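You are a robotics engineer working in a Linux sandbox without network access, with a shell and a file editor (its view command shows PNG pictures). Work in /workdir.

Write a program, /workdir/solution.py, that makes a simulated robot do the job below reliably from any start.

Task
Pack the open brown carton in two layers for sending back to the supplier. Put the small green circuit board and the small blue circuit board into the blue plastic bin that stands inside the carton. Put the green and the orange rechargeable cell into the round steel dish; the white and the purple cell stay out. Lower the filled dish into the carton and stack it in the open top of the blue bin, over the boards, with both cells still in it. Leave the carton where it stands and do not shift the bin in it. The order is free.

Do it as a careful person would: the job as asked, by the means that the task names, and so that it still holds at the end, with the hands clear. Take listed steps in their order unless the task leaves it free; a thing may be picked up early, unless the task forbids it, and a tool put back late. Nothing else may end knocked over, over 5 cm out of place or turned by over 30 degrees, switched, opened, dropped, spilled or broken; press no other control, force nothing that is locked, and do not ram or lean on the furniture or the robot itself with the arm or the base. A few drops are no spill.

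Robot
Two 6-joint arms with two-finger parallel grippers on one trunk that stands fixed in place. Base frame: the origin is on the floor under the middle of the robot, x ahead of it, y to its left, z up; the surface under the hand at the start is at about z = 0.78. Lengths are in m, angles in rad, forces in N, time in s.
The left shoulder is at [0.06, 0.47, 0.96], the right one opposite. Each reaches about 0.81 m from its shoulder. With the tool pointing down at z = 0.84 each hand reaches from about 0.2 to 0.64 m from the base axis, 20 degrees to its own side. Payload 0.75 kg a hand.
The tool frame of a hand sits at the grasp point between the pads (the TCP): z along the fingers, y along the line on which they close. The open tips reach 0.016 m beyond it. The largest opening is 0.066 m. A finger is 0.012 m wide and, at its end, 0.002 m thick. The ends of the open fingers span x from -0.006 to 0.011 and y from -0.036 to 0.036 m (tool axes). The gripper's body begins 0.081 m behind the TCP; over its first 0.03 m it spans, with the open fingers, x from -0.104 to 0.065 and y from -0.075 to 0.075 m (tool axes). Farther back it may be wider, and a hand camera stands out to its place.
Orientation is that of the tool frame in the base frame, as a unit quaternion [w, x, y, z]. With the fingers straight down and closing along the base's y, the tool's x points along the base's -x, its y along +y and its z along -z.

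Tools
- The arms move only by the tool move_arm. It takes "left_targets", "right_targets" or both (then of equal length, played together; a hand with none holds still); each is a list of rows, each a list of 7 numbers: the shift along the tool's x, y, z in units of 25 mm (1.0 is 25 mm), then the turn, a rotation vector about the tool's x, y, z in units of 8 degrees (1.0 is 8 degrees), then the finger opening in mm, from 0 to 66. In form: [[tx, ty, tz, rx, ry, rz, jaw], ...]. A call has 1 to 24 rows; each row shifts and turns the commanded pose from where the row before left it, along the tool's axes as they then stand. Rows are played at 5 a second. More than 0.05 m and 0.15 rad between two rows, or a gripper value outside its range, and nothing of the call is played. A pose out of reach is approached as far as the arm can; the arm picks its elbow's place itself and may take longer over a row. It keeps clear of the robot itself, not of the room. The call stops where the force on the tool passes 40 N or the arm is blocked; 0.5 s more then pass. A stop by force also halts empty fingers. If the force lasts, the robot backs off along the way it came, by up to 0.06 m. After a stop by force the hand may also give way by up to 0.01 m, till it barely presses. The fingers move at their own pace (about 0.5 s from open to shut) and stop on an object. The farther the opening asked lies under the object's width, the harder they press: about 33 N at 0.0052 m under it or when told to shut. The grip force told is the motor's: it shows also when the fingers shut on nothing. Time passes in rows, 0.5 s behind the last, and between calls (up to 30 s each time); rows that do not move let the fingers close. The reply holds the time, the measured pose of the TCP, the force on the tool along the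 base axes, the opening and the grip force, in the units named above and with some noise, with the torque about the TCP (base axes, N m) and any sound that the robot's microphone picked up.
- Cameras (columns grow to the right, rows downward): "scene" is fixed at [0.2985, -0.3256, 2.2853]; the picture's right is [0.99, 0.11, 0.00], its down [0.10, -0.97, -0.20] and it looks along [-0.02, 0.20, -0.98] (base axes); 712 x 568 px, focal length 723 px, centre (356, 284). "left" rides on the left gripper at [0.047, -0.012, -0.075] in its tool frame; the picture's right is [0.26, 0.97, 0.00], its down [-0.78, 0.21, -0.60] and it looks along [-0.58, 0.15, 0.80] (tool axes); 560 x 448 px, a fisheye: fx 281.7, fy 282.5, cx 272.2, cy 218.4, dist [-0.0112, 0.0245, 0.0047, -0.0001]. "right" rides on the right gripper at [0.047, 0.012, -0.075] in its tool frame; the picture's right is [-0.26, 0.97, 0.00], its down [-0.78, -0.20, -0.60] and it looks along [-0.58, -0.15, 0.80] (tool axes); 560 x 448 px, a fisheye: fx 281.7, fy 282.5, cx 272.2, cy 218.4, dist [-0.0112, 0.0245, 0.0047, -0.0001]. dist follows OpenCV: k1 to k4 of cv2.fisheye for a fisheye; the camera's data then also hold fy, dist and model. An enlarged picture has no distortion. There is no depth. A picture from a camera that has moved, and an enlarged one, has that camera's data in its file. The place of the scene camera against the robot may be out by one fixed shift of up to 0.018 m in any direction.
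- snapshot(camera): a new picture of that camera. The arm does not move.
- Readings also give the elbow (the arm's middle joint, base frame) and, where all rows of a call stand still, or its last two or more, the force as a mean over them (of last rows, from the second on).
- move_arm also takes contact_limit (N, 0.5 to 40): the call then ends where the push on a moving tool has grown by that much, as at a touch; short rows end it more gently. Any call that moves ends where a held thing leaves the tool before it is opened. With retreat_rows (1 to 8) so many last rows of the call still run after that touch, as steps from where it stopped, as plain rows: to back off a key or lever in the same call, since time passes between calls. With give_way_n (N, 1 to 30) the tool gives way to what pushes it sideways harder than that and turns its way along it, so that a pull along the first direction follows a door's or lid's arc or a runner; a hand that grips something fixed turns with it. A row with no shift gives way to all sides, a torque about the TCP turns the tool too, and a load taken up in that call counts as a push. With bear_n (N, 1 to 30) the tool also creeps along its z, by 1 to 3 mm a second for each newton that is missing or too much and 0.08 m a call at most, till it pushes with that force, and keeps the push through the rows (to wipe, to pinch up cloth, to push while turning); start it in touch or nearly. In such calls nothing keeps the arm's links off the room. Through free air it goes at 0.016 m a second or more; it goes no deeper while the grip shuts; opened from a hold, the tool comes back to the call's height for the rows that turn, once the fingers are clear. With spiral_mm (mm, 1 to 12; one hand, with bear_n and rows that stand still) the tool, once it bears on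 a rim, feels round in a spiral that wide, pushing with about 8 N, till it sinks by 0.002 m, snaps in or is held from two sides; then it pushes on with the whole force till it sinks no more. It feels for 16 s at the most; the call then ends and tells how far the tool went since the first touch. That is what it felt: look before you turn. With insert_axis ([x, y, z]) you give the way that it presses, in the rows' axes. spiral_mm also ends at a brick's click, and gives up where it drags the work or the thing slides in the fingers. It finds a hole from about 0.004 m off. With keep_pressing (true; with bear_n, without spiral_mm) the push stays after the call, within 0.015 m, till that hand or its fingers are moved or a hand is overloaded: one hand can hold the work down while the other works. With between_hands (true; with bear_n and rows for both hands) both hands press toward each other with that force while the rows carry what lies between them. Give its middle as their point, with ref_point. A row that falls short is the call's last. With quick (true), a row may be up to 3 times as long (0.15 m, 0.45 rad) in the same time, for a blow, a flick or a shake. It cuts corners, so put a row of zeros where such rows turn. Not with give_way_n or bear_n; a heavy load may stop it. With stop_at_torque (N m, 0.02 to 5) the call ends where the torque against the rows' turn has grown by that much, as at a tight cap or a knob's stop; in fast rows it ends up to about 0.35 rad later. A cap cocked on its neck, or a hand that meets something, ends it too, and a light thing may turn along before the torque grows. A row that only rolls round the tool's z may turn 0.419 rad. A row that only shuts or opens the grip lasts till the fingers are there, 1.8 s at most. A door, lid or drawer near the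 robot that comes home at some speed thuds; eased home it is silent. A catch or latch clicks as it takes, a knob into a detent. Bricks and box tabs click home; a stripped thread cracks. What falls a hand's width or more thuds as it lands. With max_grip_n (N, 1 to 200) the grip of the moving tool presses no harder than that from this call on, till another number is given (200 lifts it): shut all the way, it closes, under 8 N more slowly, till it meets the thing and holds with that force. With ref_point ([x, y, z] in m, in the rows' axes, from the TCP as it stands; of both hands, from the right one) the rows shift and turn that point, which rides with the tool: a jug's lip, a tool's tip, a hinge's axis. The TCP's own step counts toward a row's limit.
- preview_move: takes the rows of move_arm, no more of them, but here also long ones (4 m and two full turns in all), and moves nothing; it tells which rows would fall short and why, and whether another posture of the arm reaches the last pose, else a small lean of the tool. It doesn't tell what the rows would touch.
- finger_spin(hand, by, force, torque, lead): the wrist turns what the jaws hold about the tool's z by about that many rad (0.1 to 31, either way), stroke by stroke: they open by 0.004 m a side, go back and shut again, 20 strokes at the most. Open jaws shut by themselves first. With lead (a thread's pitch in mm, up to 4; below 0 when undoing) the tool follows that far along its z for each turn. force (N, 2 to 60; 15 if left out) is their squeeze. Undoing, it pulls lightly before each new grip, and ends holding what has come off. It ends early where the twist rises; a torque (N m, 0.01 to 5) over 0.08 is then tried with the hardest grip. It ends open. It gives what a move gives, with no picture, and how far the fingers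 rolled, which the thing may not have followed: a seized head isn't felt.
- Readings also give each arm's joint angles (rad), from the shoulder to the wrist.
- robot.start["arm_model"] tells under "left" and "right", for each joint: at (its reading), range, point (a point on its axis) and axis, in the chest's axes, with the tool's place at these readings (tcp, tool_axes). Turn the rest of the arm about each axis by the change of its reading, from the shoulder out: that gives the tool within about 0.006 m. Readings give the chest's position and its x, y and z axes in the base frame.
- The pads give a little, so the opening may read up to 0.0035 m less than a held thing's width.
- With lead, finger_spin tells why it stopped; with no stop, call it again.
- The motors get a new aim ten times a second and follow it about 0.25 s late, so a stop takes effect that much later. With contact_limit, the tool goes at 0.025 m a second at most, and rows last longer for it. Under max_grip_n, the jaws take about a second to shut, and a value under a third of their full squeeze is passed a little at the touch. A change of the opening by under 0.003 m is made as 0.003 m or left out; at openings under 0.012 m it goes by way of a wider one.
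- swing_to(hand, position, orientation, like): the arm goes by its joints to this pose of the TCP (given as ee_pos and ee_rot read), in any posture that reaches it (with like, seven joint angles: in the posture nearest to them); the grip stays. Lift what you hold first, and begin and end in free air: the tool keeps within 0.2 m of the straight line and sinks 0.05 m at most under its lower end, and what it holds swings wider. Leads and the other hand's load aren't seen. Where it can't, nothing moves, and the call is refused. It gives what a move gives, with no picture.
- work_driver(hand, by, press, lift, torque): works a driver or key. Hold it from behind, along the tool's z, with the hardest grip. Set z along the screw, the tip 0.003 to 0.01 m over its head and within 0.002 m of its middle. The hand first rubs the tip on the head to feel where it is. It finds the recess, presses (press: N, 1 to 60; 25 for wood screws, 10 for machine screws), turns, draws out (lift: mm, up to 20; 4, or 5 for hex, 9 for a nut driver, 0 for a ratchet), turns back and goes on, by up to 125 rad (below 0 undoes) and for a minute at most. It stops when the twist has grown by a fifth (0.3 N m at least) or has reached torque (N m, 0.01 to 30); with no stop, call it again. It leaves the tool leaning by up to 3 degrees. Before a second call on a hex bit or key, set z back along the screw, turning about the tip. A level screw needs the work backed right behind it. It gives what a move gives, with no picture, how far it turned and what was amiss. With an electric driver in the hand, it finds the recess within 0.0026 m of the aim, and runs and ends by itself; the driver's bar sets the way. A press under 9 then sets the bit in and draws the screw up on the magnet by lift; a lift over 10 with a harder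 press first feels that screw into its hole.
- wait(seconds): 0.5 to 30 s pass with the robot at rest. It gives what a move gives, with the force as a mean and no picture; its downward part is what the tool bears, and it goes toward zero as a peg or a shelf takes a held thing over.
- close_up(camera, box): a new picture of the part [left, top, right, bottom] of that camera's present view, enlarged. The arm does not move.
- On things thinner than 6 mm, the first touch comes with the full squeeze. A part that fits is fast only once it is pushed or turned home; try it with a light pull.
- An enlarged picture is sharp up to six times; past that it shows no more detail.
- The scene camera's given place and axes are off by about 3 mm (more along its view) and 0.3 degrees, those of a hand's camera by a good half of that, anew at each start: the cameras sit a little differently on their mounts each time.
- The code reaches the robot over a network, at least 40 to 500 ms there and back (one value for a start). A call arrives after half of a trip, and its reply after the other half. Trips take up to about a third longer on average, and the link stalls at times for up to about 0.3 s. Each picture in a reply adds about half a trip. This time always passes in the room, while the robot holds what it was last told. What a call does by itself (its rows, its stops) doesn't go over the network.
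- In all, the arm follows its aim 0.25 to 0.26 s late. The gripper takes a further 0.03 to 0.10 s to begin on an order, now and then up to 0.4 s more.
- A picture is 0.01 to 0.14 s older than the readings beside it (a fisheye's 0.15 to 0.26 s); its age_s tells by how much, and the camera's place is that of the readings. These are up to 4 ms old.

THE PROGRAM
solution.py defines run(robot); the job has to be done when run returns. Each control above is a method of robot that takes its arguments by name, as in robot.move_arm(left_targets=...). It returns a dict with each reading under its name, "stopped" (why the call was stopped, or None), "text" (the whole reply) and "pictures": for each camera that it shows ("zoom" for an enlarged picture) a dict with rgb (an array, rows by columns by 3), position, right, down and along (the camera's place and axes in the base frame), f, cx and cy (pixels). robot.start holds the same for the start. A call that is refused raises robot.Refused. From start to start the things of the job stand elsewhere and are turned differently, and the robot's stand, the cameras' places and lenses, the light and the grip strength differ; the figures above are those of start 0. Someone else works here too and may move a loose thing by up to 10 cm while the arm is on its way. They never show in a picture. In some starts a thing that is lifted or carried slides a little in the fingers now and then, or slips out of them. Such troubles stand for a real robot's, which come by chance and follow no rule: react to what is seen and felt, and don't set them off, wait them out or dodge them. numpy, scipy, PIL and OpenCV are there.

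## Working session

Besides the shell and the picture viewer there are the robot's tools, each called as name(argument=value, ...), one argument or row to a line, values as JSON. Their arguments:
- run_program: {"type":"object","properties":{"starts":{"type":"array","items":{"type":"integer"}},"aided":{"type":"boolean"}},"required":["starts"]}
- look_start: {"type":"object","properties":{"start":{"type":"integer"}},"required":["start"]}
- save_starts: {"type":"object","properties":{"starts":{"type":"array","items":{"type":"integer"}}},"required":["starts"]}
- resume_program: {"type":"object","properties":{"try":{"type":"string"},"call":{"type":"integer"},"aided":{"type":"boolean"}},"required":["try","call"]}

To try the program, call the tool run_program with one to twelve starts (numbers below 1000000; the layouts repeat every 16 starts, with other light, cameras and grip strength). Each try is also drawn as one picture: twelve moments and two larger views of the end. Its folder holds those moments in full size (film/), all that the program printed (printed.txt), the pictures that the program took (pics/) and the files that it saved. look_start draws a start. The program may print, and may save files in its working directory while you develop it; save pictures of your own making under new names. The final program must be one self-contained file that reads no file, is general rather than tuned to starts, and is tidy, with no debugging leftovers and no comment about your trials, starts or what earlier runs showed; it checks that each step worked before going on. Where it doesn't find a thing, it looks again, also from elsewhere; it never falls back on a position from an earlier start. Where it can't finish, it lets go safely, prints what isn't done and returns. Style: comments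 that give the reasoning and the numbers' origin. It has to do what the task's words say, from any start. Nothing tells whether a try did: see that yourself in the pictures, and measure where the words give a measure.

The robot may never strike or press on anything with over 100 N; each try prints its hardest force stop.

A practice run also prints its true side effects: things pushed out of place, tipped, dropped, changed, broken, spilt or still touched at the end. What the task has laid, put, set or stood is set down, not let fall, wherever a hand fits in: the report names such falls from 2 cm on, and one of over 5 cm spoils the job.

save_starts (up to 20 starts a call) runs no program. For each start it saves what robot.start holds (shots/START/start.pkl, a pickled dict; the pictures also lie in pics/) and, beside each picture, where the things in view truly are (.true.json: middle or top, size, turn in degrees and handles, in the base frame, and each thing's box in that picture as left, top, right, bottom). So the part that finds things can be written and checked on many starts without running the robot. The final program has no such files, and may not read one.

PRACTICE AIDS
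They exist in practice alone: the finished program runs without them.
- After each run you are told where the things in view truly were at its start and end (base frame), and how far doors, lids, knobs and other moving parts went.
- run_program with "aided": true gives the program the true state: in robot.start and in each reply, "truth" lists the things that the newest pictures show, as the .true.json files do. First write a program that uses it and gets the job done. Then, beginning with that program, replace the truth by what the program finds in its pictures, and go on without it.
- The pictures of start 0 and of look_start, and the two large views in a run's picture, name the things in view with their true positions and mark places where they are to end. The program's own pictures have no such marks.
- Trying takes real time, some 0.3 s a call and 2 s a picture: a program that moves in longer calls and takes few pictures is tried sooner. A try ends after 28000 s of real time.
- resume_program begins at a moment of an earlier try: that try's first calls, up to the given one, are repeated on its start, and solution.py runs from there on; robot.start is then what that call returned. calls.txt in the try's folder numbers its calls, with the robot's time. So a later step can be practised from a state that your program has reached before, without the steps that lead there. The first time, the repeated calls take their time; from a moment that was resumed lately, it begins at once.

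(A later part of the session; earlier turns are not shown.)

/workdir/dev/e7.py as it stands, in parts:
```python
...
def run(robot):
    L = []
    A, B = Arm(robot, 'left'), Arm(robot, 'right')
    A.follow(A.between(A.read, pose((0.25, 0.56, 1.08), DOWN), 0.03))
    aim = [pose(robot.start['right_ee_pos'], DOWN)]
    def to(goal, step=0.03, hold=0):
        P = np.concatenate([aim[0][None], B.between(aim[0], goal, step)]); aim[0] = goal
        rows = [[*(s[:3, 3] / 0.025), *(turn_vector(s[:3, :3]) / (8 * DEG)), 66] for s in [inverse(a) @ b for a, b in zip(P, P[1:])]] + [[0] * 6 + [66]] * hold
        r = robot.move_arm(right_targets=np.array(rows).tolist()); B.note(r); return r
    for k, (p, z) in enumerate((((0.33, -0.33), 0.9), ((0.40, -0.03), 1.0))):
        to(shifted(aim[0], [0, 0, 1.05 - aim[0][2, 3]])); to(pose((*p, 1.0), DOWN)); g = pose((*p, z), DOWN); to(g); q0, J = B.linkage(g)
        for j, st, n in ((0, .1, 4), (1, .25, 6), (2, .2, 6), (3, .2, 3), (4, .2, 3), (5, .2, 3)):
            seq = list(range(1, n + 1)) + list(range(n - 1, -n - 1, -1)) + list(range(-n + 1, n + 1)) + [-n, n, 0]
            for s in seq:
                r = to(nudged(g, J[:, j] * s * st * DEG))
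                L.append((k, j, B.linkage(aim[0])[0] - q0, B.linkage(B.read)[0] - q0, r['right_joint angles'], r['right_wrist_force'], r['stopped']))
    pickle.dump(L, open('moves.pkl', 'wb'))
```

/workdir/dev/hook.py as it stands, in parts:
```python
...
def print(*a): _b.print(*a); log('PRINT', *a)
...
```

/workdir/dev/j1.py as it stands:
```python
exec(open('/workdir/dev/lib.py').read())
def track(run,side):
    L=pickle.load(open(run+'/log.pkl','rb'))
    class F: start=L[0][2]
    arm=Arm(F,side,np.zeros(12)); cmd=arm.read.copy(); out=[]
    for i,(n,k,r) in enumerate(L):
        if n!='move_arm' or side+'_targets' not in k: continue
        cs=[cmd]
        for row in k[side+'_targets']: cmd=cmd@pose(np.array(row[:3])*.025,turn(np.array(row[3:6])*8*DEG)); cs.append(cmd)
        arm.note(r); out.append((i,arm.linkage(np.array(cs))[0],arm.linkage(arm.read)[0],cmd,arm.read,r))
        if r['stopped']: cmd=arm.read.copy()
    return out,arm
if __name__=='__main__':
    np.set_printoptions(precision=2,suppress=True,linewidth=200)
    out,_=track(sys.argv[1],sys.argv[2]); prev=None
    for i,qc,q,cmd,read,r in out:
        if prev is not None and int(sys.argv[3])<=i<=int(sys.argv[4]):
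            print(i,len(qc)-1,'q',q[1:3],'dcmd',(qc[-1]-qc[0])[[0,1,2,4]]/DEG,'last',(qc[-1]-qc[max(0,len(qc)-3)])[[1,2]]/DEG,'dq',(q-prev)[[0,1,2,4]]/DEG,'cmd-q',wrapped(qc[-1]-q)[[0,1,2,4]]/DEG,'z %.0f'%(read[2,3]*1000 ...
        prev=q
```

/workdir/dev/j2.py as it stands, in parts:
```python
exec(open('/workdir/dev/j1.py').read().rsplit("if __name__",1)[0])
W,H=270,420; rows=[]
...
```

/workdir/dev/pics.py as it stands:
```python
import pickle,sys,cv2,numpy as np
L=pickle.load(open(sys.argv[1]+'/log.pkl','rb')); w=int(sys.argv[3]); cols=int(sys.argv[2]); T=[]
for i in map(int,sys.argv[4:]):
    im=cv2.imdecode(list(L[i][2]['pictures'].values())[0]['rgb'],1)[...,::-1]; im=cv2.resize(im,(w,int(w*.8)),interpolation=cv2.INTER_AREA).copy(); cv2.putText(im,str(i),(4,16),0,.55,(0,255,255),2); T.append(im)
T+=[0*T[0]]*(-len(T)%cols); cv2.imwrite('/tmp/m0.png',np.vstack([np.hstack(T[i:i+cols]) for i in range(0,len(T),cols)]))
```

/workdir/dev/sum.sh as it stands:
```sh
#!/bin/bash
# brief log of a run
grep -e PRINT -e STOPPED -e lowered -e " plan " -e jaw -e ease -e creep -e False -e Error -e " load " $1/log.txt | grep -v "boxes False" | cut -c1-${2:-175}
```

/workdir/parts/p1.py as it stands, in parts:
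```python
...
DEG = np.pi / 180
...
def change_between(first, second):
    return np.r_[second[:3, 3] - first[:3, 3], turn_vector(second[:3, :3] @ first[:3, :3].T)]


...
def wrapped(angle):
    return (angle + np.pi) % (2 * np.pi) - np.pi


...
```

```bash
cd /workdir; grep -n -B14 -m1 PRINT runs/014_start0/log.txt | cut -c1-200; echo; dev/sum.sh runs/014_start13 150 | grep -v " load True" | sed -n '1,200p' | awk '/take the green cell/{p=1} p' | head -60; python dev/pics.py runs/014_start0 3 560 $(awk '/locate orange cell dish/{print substr($2,2)}' runs/014_start0/log.txt | uniq | awk '$1>190' | head -6)
```

```text
223-290.2 #213 lowered [ 0.3 -0.7 -6.1] [1.7, 1.7, 6.9]
224-291.8 #214 jaw 0.0132 0.0134
225-295.1 #217 look right [ 274.5  -47.1 1014.4] yaw 131 tilt 17.3 open 13.4 off [ 2.6 -0.  -0.2 -4.6 -0.6 -0.5] []
226-295.1 #217   boxes True ['96:0.99'] [334.4   2.    1.3 334.4   0.6   4.4]
227-295.1 #217   locate dish bin True ['111:0.88'] [340.2  -2.1 871.6] yaw 5 tilt 1.8 true [346.  -3. 893.] yaw -152.0 tilt 3 z [0.866, 0.92]
228-299.8 #220   locate dish bin True ['327:0.92'] [339.8  -2.8 874.8] yaw 3 tilt 3.3 true [346.  -3. 893.] yaw -152.0 tilt 3 z [0.866, 0.92]
229-299.8 #221   locate green cell dish True ['51:0.94'] [357.1  31.6 893.6] yaw 146 tilt 3.3 true [363.  30. 890.] yaw -122.0 tilt 72 z [0.881, 0.9]
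230-299.8 #222   locate orange cell dish False ['51:0.55', '52:0.54']  true [373.  41. 890.] yaw -125.0 tilt 175 z [0.882, 0.898]
231-299.8 #223   locate orange cell dish False ['51:0.55', '52:0.54']  true [373.  41. 890.] yaw -125.0 tilt 175 z [0.882, 0.898]
232-299.8 #224   locate orange cell bench False ['51:0.31', '51:0.08', '51:0.16']  true [373.  41. 890.] yaw -125.0 tilt 175 z [0.882, 0.898]
233-299.8 #225   locate orange cell bench False ['51:0.14', '52:0.33', '52:0.27']  true [373.  41. 890.] yaw -125.0 tilt 175 z [0.882, 0.898]
234-299.8 #226   locate orange cell bench False ['42:0.36', '51:0.06', '51:0.08']  true [373.  41. 890.] yaw -125.0 tilt 175 z [0.882, 0.898]
235-299.8 #227   locate orange cell bin False ['16:0.25', '13:0.54', '8:0.50']  true [373.  41. 890.] yaw -125.0 tilt 175 z [0.882, 0.898]
236-299.8 #228   locate orange cell bin True ['18:0.17', '13:0.62'] [298.  -24.6 795. ] yaw 7 tilt 0.0 true [373.  41. 890.] yaw -125.0 tilt 175 z [0.882, 0.898]
237:299.8 #228 PRINT Setback: the right hand has no room or reach to take the orange cell

225.2 #142 plan take the green cell [425.4 -49.9 796.1] yaw 86 tilt 25.6 open 66 clear [14.6 19. ] strain -0.37
249.7 #147 creep [14.3 14.8 15. ]
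252.2 #149 creep [9.1]
256.0 #152 creep [4.4 2.1]
256.0 #152 lowered [-0.2 -1.   1.7] [-4.0, -5.9, 12.4]
257.9 #153 jaw 0 0.049
260.4 #155 plan set the green cell down [ 334.5 -227.8  812.9] yaw -139 tilt 19.1 open 60 clear [16.2 88.8] strain -0.65
275.0 #161 creep [3.3 2.2 1.4]
278.8 #164 creep [2.2 1.8]
278.8 #164 lowered [ 0.9  0.7 -1.4] [-11.8, -9.7, 1.7]
280.6 #165 jaw 0.06 0.0601
289.2 #174   locate green board bin False ['75:0.15', '78:0.19', '101:0.17']  true [391. 116. 799.] yaw 96.0 tilt 0 z [0.788, 0.81]
289.2 #175   locate green board bin False ['75:0.09', '79:0.18', '101:0.20']  true [391. 116. 799.] yaw 96.0 tilt 0 z [0.788, 0.81]
289.2 #177   locate blue board bin False ['80:0.29', '68:0.41', '80:0.44']  true [295.  83. 799.] yaw -86.0 tilt 0 z [0.788, 0.81]
289.2 #178 plan take the orange cell [ 458.  -256.4  797. ] yaw 160 tilt 0.0 open 34 clear [31.2 24. ] strain -0.59
306.7 #183 creep [ 8.2 11.5 13.9]
309.2 #185 creep [5.6]
311.7 #187 STOPPED stopped in row 2 (right hand): the force on the tool passed its limit at 44 N (the readings are from after the stop); the commanded
311.7 #187 lowered [-5.6 -1.7 -0.6] [-4.6, -1.7, 2.5]
311.7 #187 PRINT Setback: the fingers do not get down to the orange cell
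316.4 #194   locate blue board bin False ['80:0.26', '66:0.38', '80:0.44']  true [295.  83. 799.] yaw -86.0 tilt 0 z [0.788, 0.81]
316.4 #195 plan take the orange cell [ 458.  -256.5  797. ] yaw 160 tilt 0.0 open 34 clear [31.2 24. ] strain -0.59
332.6 #200 creep [ 6.  10.4 12. ]
335.1 #202 creep [6.1]
336.5 #203 STOPPED stopped in row 2 (right hand): the force on the tool passed its limit at 40 N (the readings are from after the stop); the commanded
336.5 #203 lowered [-4.4 -2.  -0.4] [3.6, 1.9, 3.2]
336.5 #203 PRINT Setback: the fingers do not get down to the orange cell
341.3 #209   locate green board bin False ['74:0.09', '79:0.19', '100:0.20']  true [391. 116. 799.] yaw 96.0 tilt 0 z [0.788, 0.81]
341.3 #210   locate green board bin False ['74:0.11', '77:0.21', '82:0.07']  true [391. 116. 799.] yaw 96.0 tilt 0 z [0.788, 0.81]
341.3 #212 plan take the orange cell [ 458.1 -256.5  797. ] yaw 160 tilt 0.0 open 34 clear [31.2 24. ] strain -0.59
358.0 #217 creep [5.9 6.  6.9]
361.8 #220 creep [7. 1.]
361.8 #220 lowered [-0.7 -0.3 -0.6] [-1.8, -1.2, 14.6]
363.6 #221 jaw 0 0.0129
366.1 #223 plan set the orange cell down [ 347.4 -212.4  811.6] yaw -45 tilt 1.1 open 24 clear [13.6 53. ] strain -0.50
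381.5 #229 creep [1.4 1.5 2. ]
385.3 #232 creep [2.  1.4]
385.3 #232 lowered [ 0.3 -0.5  1.2] [3.4, 4.3, 13.5]
387.1 #233 jaw 0.0237 0.0237
396.5 #242   locate green board bin False ['75:0.12', '79:0.20', '89:0.09']  true [391. 116. 799.] yaw 96.0 tilt 0 z [0.788, 0.81]
396.5 #244   locate blue board bin False ['80:0.28', '66:0.39', '80:0.38']  true [295.  83. 799.] yaw -86.0 tilt 0 z [0.788, 0.81]
396.5 #245 plan take the dish [ 318.7 -307.1  823.4] yaw 170 tilt 21.0 open 26 clear [29.6 43. ] strain -0.20
412.4 #250 creep [2.8 2.6 2.5]
412.4 #251   locate orange cell dish False ['26:0.35']  true [ 353. -209.  801.] yaw 42.0 tilt 45 z [0.791, 0.811]
416.8 #253 creep [2.1 3.8]
416.8 #254   locate orange cell dish False ['26:0.38']  true [ 353. -209.  801.] yaw 42.0 tilt 45 z [0.791, 0.811]
420.8 #256 creep [2.9 2.7]
420.8 #256 lowered [-1.2  0.9 -2.2] [1.5, -1.9, 6.6]
422.7 #257 jaw 0 0.0022
425.2 #259 plan set the dish down [285.7  54.3 923.5] yaw 125 tilt 16.6 open 13 clear [11.  53.5] strain -0.34
445.1 #266 creep [15.2  1.3  1.6  3.3]
449.0 #269 creep [3.  3.2]
449.0 #269 lowered [ 0.7 -2.  -2.3] [1.6, 0.2, 4.1]
451.1 #270 jaw 0.0132 0.0133
```

View /tmp/m0.png

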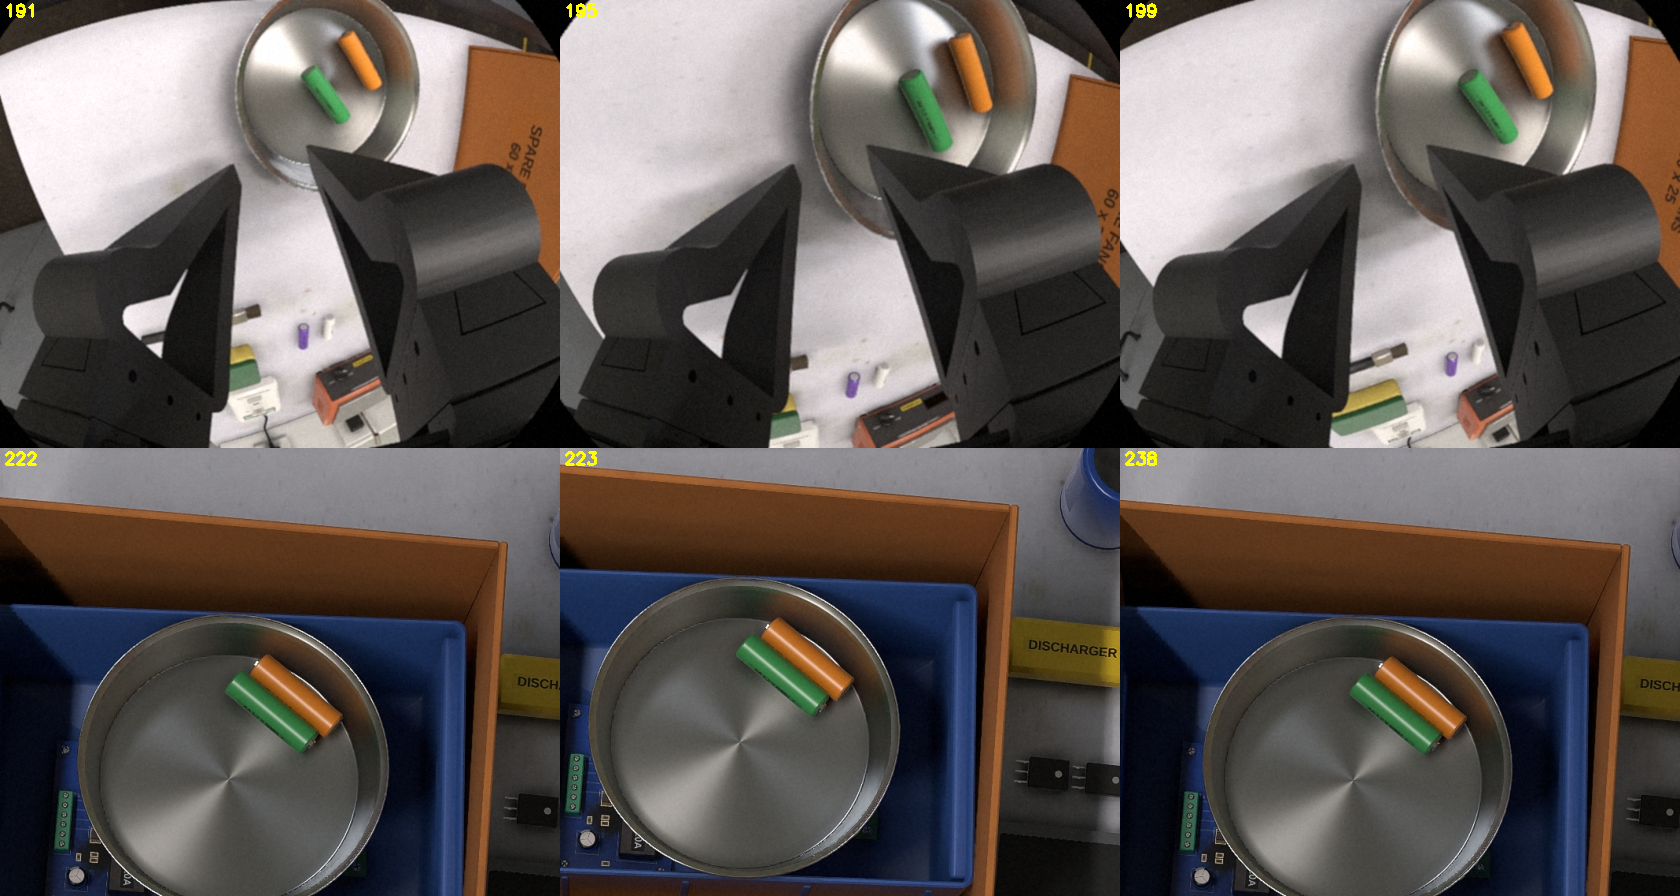

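```bash
cd /workdir; python - <<'E'
exec(open('dev/j1.py').read().rsplit("if __name__",1)[0])
np.set_printoptions(precision=1,suppress=True,linewidth=220)
out,arm=track('runs/014_start13','right'); prev=None
for i,qc,q,cmd,read,r in out:
    if prev is not None and (140<=i<=166 or 178<=i<=188): print(i,len(qc)-1,'%.1f'%r['clock'],'q',q,'dcmd',wrapped(qc[-1]-qc[0])/DEG,'cmd-q',wrapped(qc[-1]-q)/DEG,'cart',change_between(read,cmd)*[1e3,1e3,1e3,57,57,57],r['right_wrist_force'])
    prev=q
E
```

```text
143 20 243.8 q [ 0.7 -0.8  1.2  0.5  0.9  2.2] dcmd [ 66.8  62.4 -33.8  22.6 -44.9 149.6] cmd-q [ 0.2  0.7 -0.2  0.  -0.6  0.1] cart [ 0.4  2.3 -5.4 -0.  -0.1 -0.1] [-11.3, -11.8, 1.7]
145 5 246.4 q [ 0.7 -0.7  1.2  0.5  0.9  2.2] dcmd [ 0.1  2.7  2.2  1.6 -3.1 -2. ] cmd-q [ 0.3  0.7  0.5  0.1 -0.9 -0.4] cart [-2.7  0.1 -8.8 -0.4  0.1  0.3] [3.7, 2.1, 5.3]
146 4 248.0 q [ 0.7 -0.7  1.2  0.5  0.8  2.2] dcmd [ 0.1  1.3  0.7  1.4 -2.5 -2.1] cmd-q [ 0.2  0.9 -0.1 -0.2 -0.1  0.1] cart [-2.  -0.  -8.  -0.6  0.5  0.1] [3.3, 2.7, 4.9]
147 4 249.7 q [ 0.7 -0.7  1.2  0.5  0.8  2.1] dcmd [ 0.   1.3  0.6  1.4 -1.7 -1.3] cmd-q [ 0.   1.  -0.1 -0.5 -0.1 -0.1] cart [-0.9 -1.8 -9.1 -0.8  0.3  0.3] [3.3, 1.8, 4.9]
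149 5 252.2 q [ 0.7 -0.7  1.2  0.5  0.8  2.1] dcmd [-0.1 -2.4 -1.2 -0.8  0.3  0.6] cmd-q [-0.  -1.5 -0.2 -0.6 -0.4  0.2] cart [ 5.4  1.8 14.8  0.8 -1.8 -0. ] [-2.0, 0.8, -5.9]
151 4 254.6 q [ 0.7 -0.7  1.2  0.6  0.7  2.1] dcmd [-0.1  3.7  1.2  1.2 -2.2 -1.7] cmd-q [-0.1  0.5  0.5 -0.4 -0.5  0.4] cart [-1.2 -3.8 -8.2 -0.8  0.4 -0.4] [2.3, 1.0, 5.0]
152 3 256.0 q [ 0.7 -0.6  1.2  0.6  0.7  2.1] dcmd [-0.   0.9  0.4  0.8 -1.5 -0.9] cmd-q [ 0.   1.2  0.7 -0.2 -1.3 -0.2] cart [ -1.8  -4.  -15.   -1.    0.2  -0.2] [-4.0, -5.9, 12.4]
153 4 257.9 q [ 0.7 -0.6  1.2  0.6  0.7  2.1] dcmd [0. 0. 0. 0. 0. 0.] cmd-q [ 0.2  1.1  0.8 -0.1 -0.8 -0.2] cart [ -4.9  -3.6 -14.7  -1.1   0.6   0.1] [-5.6, -6.6, 11.3]
154 8 260.4 q [ 0.7 -0.7  1.2  0.5  0.8  2.1] dcmd [ 0.1 -5.7 -1.5 -2.1  3.6  2.8] cmd-q [ 0.2 -1.9  0.  -0.6 -0.1  0.2] cart [ 2.3  3.  17.6  0.9 -1.7  0.3] [-1.1, -1.3, -8.7]
156 24 266.9 q [ 0.7 -1.   1.4  0.1  1.4  0.4] dcmd [  -1.1  -15.4   12.5  -23.1   34.2 -102.1] cmd-q [ 0.  -1.3  0.5 -0.7  0.1  0.1] cart [ 0.  -2.6  7.  -0.  -1.   0.3] [8.7, 7.8, -5.5]
157 5 268.8 q [ 0.7 -1.   1.5  0.1  1.5  0. ] dcmd [ -0.2  -1.9   2.1  -2.6   5.2 -18.7] cmd-q [-0.1 -1.3  0.7 -0.4  0.1 -0.1] cart [-0.8 -3.1  6.2  0.1 -0.6  0.2] [10.9, 10.2, -4.7]
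159 5 271.3 q [ 0.7 -1.   1.5  0.1  1.4  0. ] dcmd [ 0.4  4.4  0.5 -0.5 -1.9 -0.7] cmd-q [ 0.3  0.5  0.4 -0.5 -0.3  0.3] cart [-2.1 -1.7 -5.1 -0.9  0.2  0.2] [1.8, 0.6, 6.1]
160 5 273.2 q [ 0.7 -0.9  1.5  0.1  1.4  0. ] dcmd [ 0.1  2.7 -0.7 -0.3 -1.7 -0.5] cmd-q [ 0.2  0.9 -0.4 -0.4 -0.2  0.2] cart [ 0.9  0.9 -5.  -0.6 -0.   0.2] [-9.1, -8.1, 2.0]
161 5 275.0 q [ 0.7 -0.9  1.5  0.1  1.4  0. ] dcmd [ 0.1  3.2 -0.7 -0.3 -1.4 -0.7] cmd-q [ 0.2  1.  -0.4 -0.6  0.1  0.3] cart [ 0.2 -0.2 -4.8 -0.9  0.1  0.3] [-5.8, -5.9, 2.9]
163 4 277.3 q [ 0.7 -0.8  1.5  0.1  1.4 -0. ] dcmd [ 0.   2.4 -0.5 -0.  -0.7 -0.4] cmd-q [ 0.2  0.6 -0.3 -0.4 -0.1  0.4] cart [ 0.6  0.5 -3.1 -0.5 -0.2  0. ] [-10.4, -9.0, 3.9]
164 3 278.8 q [ 0.7 -0.8  1.4  0.1  1.4 -0. ] dcmd [ 0.   1.6 -0.4  0.2 -0.3 -0. ] cmd-q [ 0.2  0.6 -0.1 -0.4 -0.2  0.3] cart [-0.6 -0.4 -3.9 -0.6  0.   0.2] [-11.8, -9.7, 1.7]
165 4 280.6 q [ 0.7 -0.8  1.4  0.1  1.4 -0. ] dcmd [0. 0. 0. 0. 0. 0.] cmd-q [ 0.2  0.5  0.  -0.4 -0.2  0.4] cart [-0.8 -0.6 -3.9 -0.6 -0.   0.1] [-4.9, -5.3, 4.3]
166 8 283.1 q [ 0.7 -0.8  1.4  0.1  1.4 -0. ] dcmd [ 0.  -5.2 -1.3  0.1  4.4 -0.1] cmd-q [ 0.3 -1.6  0.1 -0.3 -0.   0.4] cart [ 1.4  2.   9.7  0.6 -1.4  0.1] [-0.3, 0.1, -7.7]
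179 15 300.6 q [ 0.5 -0.9  1.3  0.1  1.2  0.9] dcmd [ 54.3  54.6 -24.3  -1.7 -28.8  74.2] cmd-q [ 0.2  0.3  0.  -0.9  0.1  0.4] cart [-0.  -1.7 -2.5 -0.9 -0.   0.2] [-13.6, -6.5, -1.2]
181 5 303.1 q [ 0.5 -0.9  1.4  0.1  1.1  0.9] dcmd [ 0.1  2.9  1.9  0.2 -3.5  0. ] cmd-q [ 0.1  0.6  0.6 -0.6 -0.6  0.1] cart [-1.6 -2.4 -7.1 -0.7  0.3  0.2] [3.2, 0.4, 5.5]
182 5 305.0 q [ 0.5 -0.8  1.4  0.1  1.1  0.9] dcmd [ 0.1  1.5  2.2  0.6 -4.1 -0.4] cmd-q [ 0.1  0.5  0.5 -0.5 -0.2 -0. ] cart [-2.8 -2.8 -6.4 -0.8  0.5  0.3] [2.7, 1.0, 6.1]
183 4 306.7 q [ 0.5 -0.8  1.4  0.1  1.   0.9] dcmd [-0.   1.3  1.1  0.2 -2.4 -0.2] cmd-q [ 0.   0.   0.9 -0.9 -0.6  0.3] cart [-2.3 -4.  -4.3 -0.8 -0.   0.1] [1.1, 0.2, 5.4]
185 5 309.2 q [ 0.5 -0.8  1.4  0.1  1.   0.9] dcmd [-0.1  3.2  1.4 -0.4 -4.4  0.4] cmd-q [-0.1  2.   0.8 -1.3 -1.9  0.9] cart [ -1.8  -6.5 -19.1  -1.4   0.3  -0.3] [-5.2, -1.0, 27.6]
186 2 310.4 q [ 0.5 -0.8  1.4  0.1  1.   0.9] dcmd [-0.1  0.  -0.2 -0.4 -1.4  0.5] cmd-q [-0.4  2.3  0.1 -1.4 -2.4  1.5] cart [  4.1  -6.1 -18.6  -1.1  -0.5  -1.1] [-12.3, -4.9, 32.9]
187 2 311.7 q [ 0.5 -0.8  1.4  0.1  1.   0.9] dcmd [-0.2  0.3 -0.7 -0.1 -0.5  0.6] cmd-q [-0.6  2.7 -0.7 -1.4 -3.2  2. ] cart [ 10.9  -4.3 -18.4  -0.7  -1.6  -1.9] [-4.6, -1.7, 2.5]
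188 19 316.4 q [-0.5 -1.9  1.8  0.1  1.7 -0.4] dcmd [-54.2 -61.5  17.6   0.2  42.  -73. ] cmd-q [ 1.7 -0.1 -1.2 -1.3  0.3  1.4] cart [ 2.2  0.6  6.2 -1.6 -0.2  0.2] [2.2, 1.4, -7.8]
```

```bash
cd /workdir; ls; ls dev parts runs; wc -l parts/*.py; cat dev/mk.sh; cat dev/hook.py
```

```text
__pycache__
dev
parts
pics
runs
shots
solution.py
start0
dev:
a2.py
a3.py
a5.py
a6.py
a7.py
a8.py
base.py
col.py
e1.py
e2.py
e3.py
e4.py
e5.py
e6.py
e7.py
ed.py
fl.py
hook.py
j1.py
j2.py
kin.pkl
lib.py
mk.sh
mont.py
pics.py
rs.py
sum.sh
t1.py
t2.py
t3.py
t4.py
t5.py
t6.py

parts:
p1.py
p2.py
p3.py
p4.py
p5.py
p6.py
p7.py

runs:
002_start0
003_start0
004_start0
005_start0
006_start13
006_start2
006_start5
007_start13
007_start2
007_start5
008_start0
008_start2
009_start0
010_start0
011_start0
012_start0
013_start0
014_start0
014_start13
   94 parts/p1.py
  123 parts/p2.py
  274 parts/p3.py
  142 parts/p4.py
  475 parts/p5.py
   90 parts/p6.py
  284 parts/p7.py
 1482 total
#!/bin/bash
cd /workdir; cat parts/p[0-9]*.py > solution.py; [ "$1" = final ] || cat dev/hook.py $1 >> solution.py; python -m py_compile solution.py; wc -l solution.py


# ======== development hook (never part of the final file)
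import pickle as _pk, builtins as _b, traceback as _tb, time as _time
np.set_printoptions(precision=1, suppress=True, linewidth=200)
_f = open('log.txt', 'w'); _LOG = []; _S = {'clock': 0, 'truth': {}, 'n': 0}
def log(*a): _b.print('%5.1f #%d' % (_S['clock'], _S['n']), *a, file=_f, flush=True)
def print(*a): _b.print(*a); log('PRINT', *a)
_NAMES = {'open carton': 'carton', 'repair bin': 'bin', 'green relay board': 'green board', 'burnt blue relay board': 'blue board', 'green rechargeable cell': 'green cell', 'orange rechargeable cell': 'orange cell', 'steel parts dish': 'dish'}
class _Rec:
    def __init__(s, robot): s._r = robot; s.start = robot.start; s.Refused = robot.Refused; _LOG.append(('start', {}, robot.start)); s._t(robot.start)
    def _t(s, r):
        for t in r.get('truth') or []:
            if t['name'] in _NAMES: _S['truth'][_NAMES[t['name']]] = t
    def __getattr__(s, name):
        def call(**k):
            r = getattr(s._r, name)(**k); _S['n'] += 1; _LOG.append((name, k, r)); _S['clock'] = r.get('clock', _S['clock']); s._t(r)
            if r.get('stopped'): log('STOPPED', r['stopped'][:150])
            return r
        return call
def _true(name):
    t = _S['truth'].get(name); return '' if t is None else 'true %s yaw %s tilt %s z %s' % (np.array(t['centre']) * 1000, t['yaw'], t['tilt'], t['foot_top_z'])
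def _fr(f): return '%s yaw %.0f tilt %.1f' % (f[:3, 3] * 1000, yaw_of(f) / DEG, np.arccos(min(1, abs(f[2, 2]))) / DEG)
_fits = []
_fi = Fit.__init__
def _fit(s, *a, **k): _fi(s, *a, **k); _fits.append('%d:%.2f' % (sum(s.shown), s.share))
Fit.__init__ = _fit
def _wrap(cls, name, after):
    old = getattr(cls, name)
    def new(s, *a, **k):
        _fits.clear(); t = _time.process_time(); r = old(s, *a, **k); after(s, r, _time.process_time() - t, *a, **k); return r
    setattr(cls, name, new)
_wrap(Room, 'locate', lambda s, r, t, v, th, spot, *a, **k: log('  locate', th.name, spot, r, _fits, _fr(th.frame) if r else '', _true(th.name)))
_wrap(Room, 'see_boxes', lambda s, r, t, v: log('  boxes', r, _fits, s.state[30:] * [1000, 1000, 1 / DEG, 1000, 1000, 1 / DEG]))
_wrap(Room, 'see_load', lambda s, r, t, v, arm: log('  load', r, _fits, 'held', arm.held[:3, 3] * 1000, _fr(arm.tool @ arm.held), _true(arm.load.name)))
_wrap(Room, 'hand_view', lambda s, r, t, arm: log('look', arm.side, _fr(arm.tool), 'open %.1f' % (arm.opening * 1000), 'off', arm.errors[:6] / DEG, _fits and arm.mount is not None and arm.mount[:3] * 1000))
_wrap(Planner, 'check', lambda s, r, t, arm, tool, op, ig, what: log('plan', what, _fr(tool), 'open %.0f' % (op * 1000), 'clear', np.ravel(s.clearances(arm, tool[None], op, ig)) * 1000, 'strain %.2f' % arm.strain(tool)))
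_wrap(Job, 'lower', lambda s, r, t, arm, goal: log('lowered', change_between(goal, arm.tool)[:3] * 1000, _LOG[-1][2].get(arm.side + '_wrist_force')))
_wrap(Arm, 'set_jaw', lambda s, r, t, op: log('jaw', op, s.opening))
import copy as _copy
_ST = {}
def _keep(cls, name):
    old = getattr(cls, name)
    def new(s, *a, **k):
        _ST[_S['n'] + 1] = _copy.deepcopy((s.state, s.cov, [(t.spot, t.frame) for t in s.things], [(m.read, m.opening, m.mount, m.load and s.things.index(m.load), m.held, m.last_look, m.grip) for m in s.arms]))
        return old(s, *a, **k)
    setattr(cls, name, new)
_keep(Room, 'hand_view'); _keep(Room, 'scene_view')
_cr = Job.creep
def _creep(s, arm, path):
    lags = []; go = s.go
    def g(a, p): r = go(a, p); lags.append(gap(a.tool, p[-1]) * 1000); return r
    s.go = g
    try: return _cr(s, arm, path)
    finally: del s.go; log('creep', np.array(lags))
Job.creep = _creep
_wrap(Arm, 'ease', lambda s, r, t, g: log('ease'))
TRIES = 3
_run = run
def run(robot):
    try: _run(_Rec(robot))
    except Exception: log(_tb.format_exc()); raise
    finally:
        for n, k, r in _LOG:
            for p in r.get('pictures', {}).values(): p['rgb'] = cv2.imencode('.png', p['rgb'])[1]
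        _pk.dump(_LOG, open('log.pkl', 'wb')); _pk.dump(_ST, open('states.pkl', 'wb'))
```

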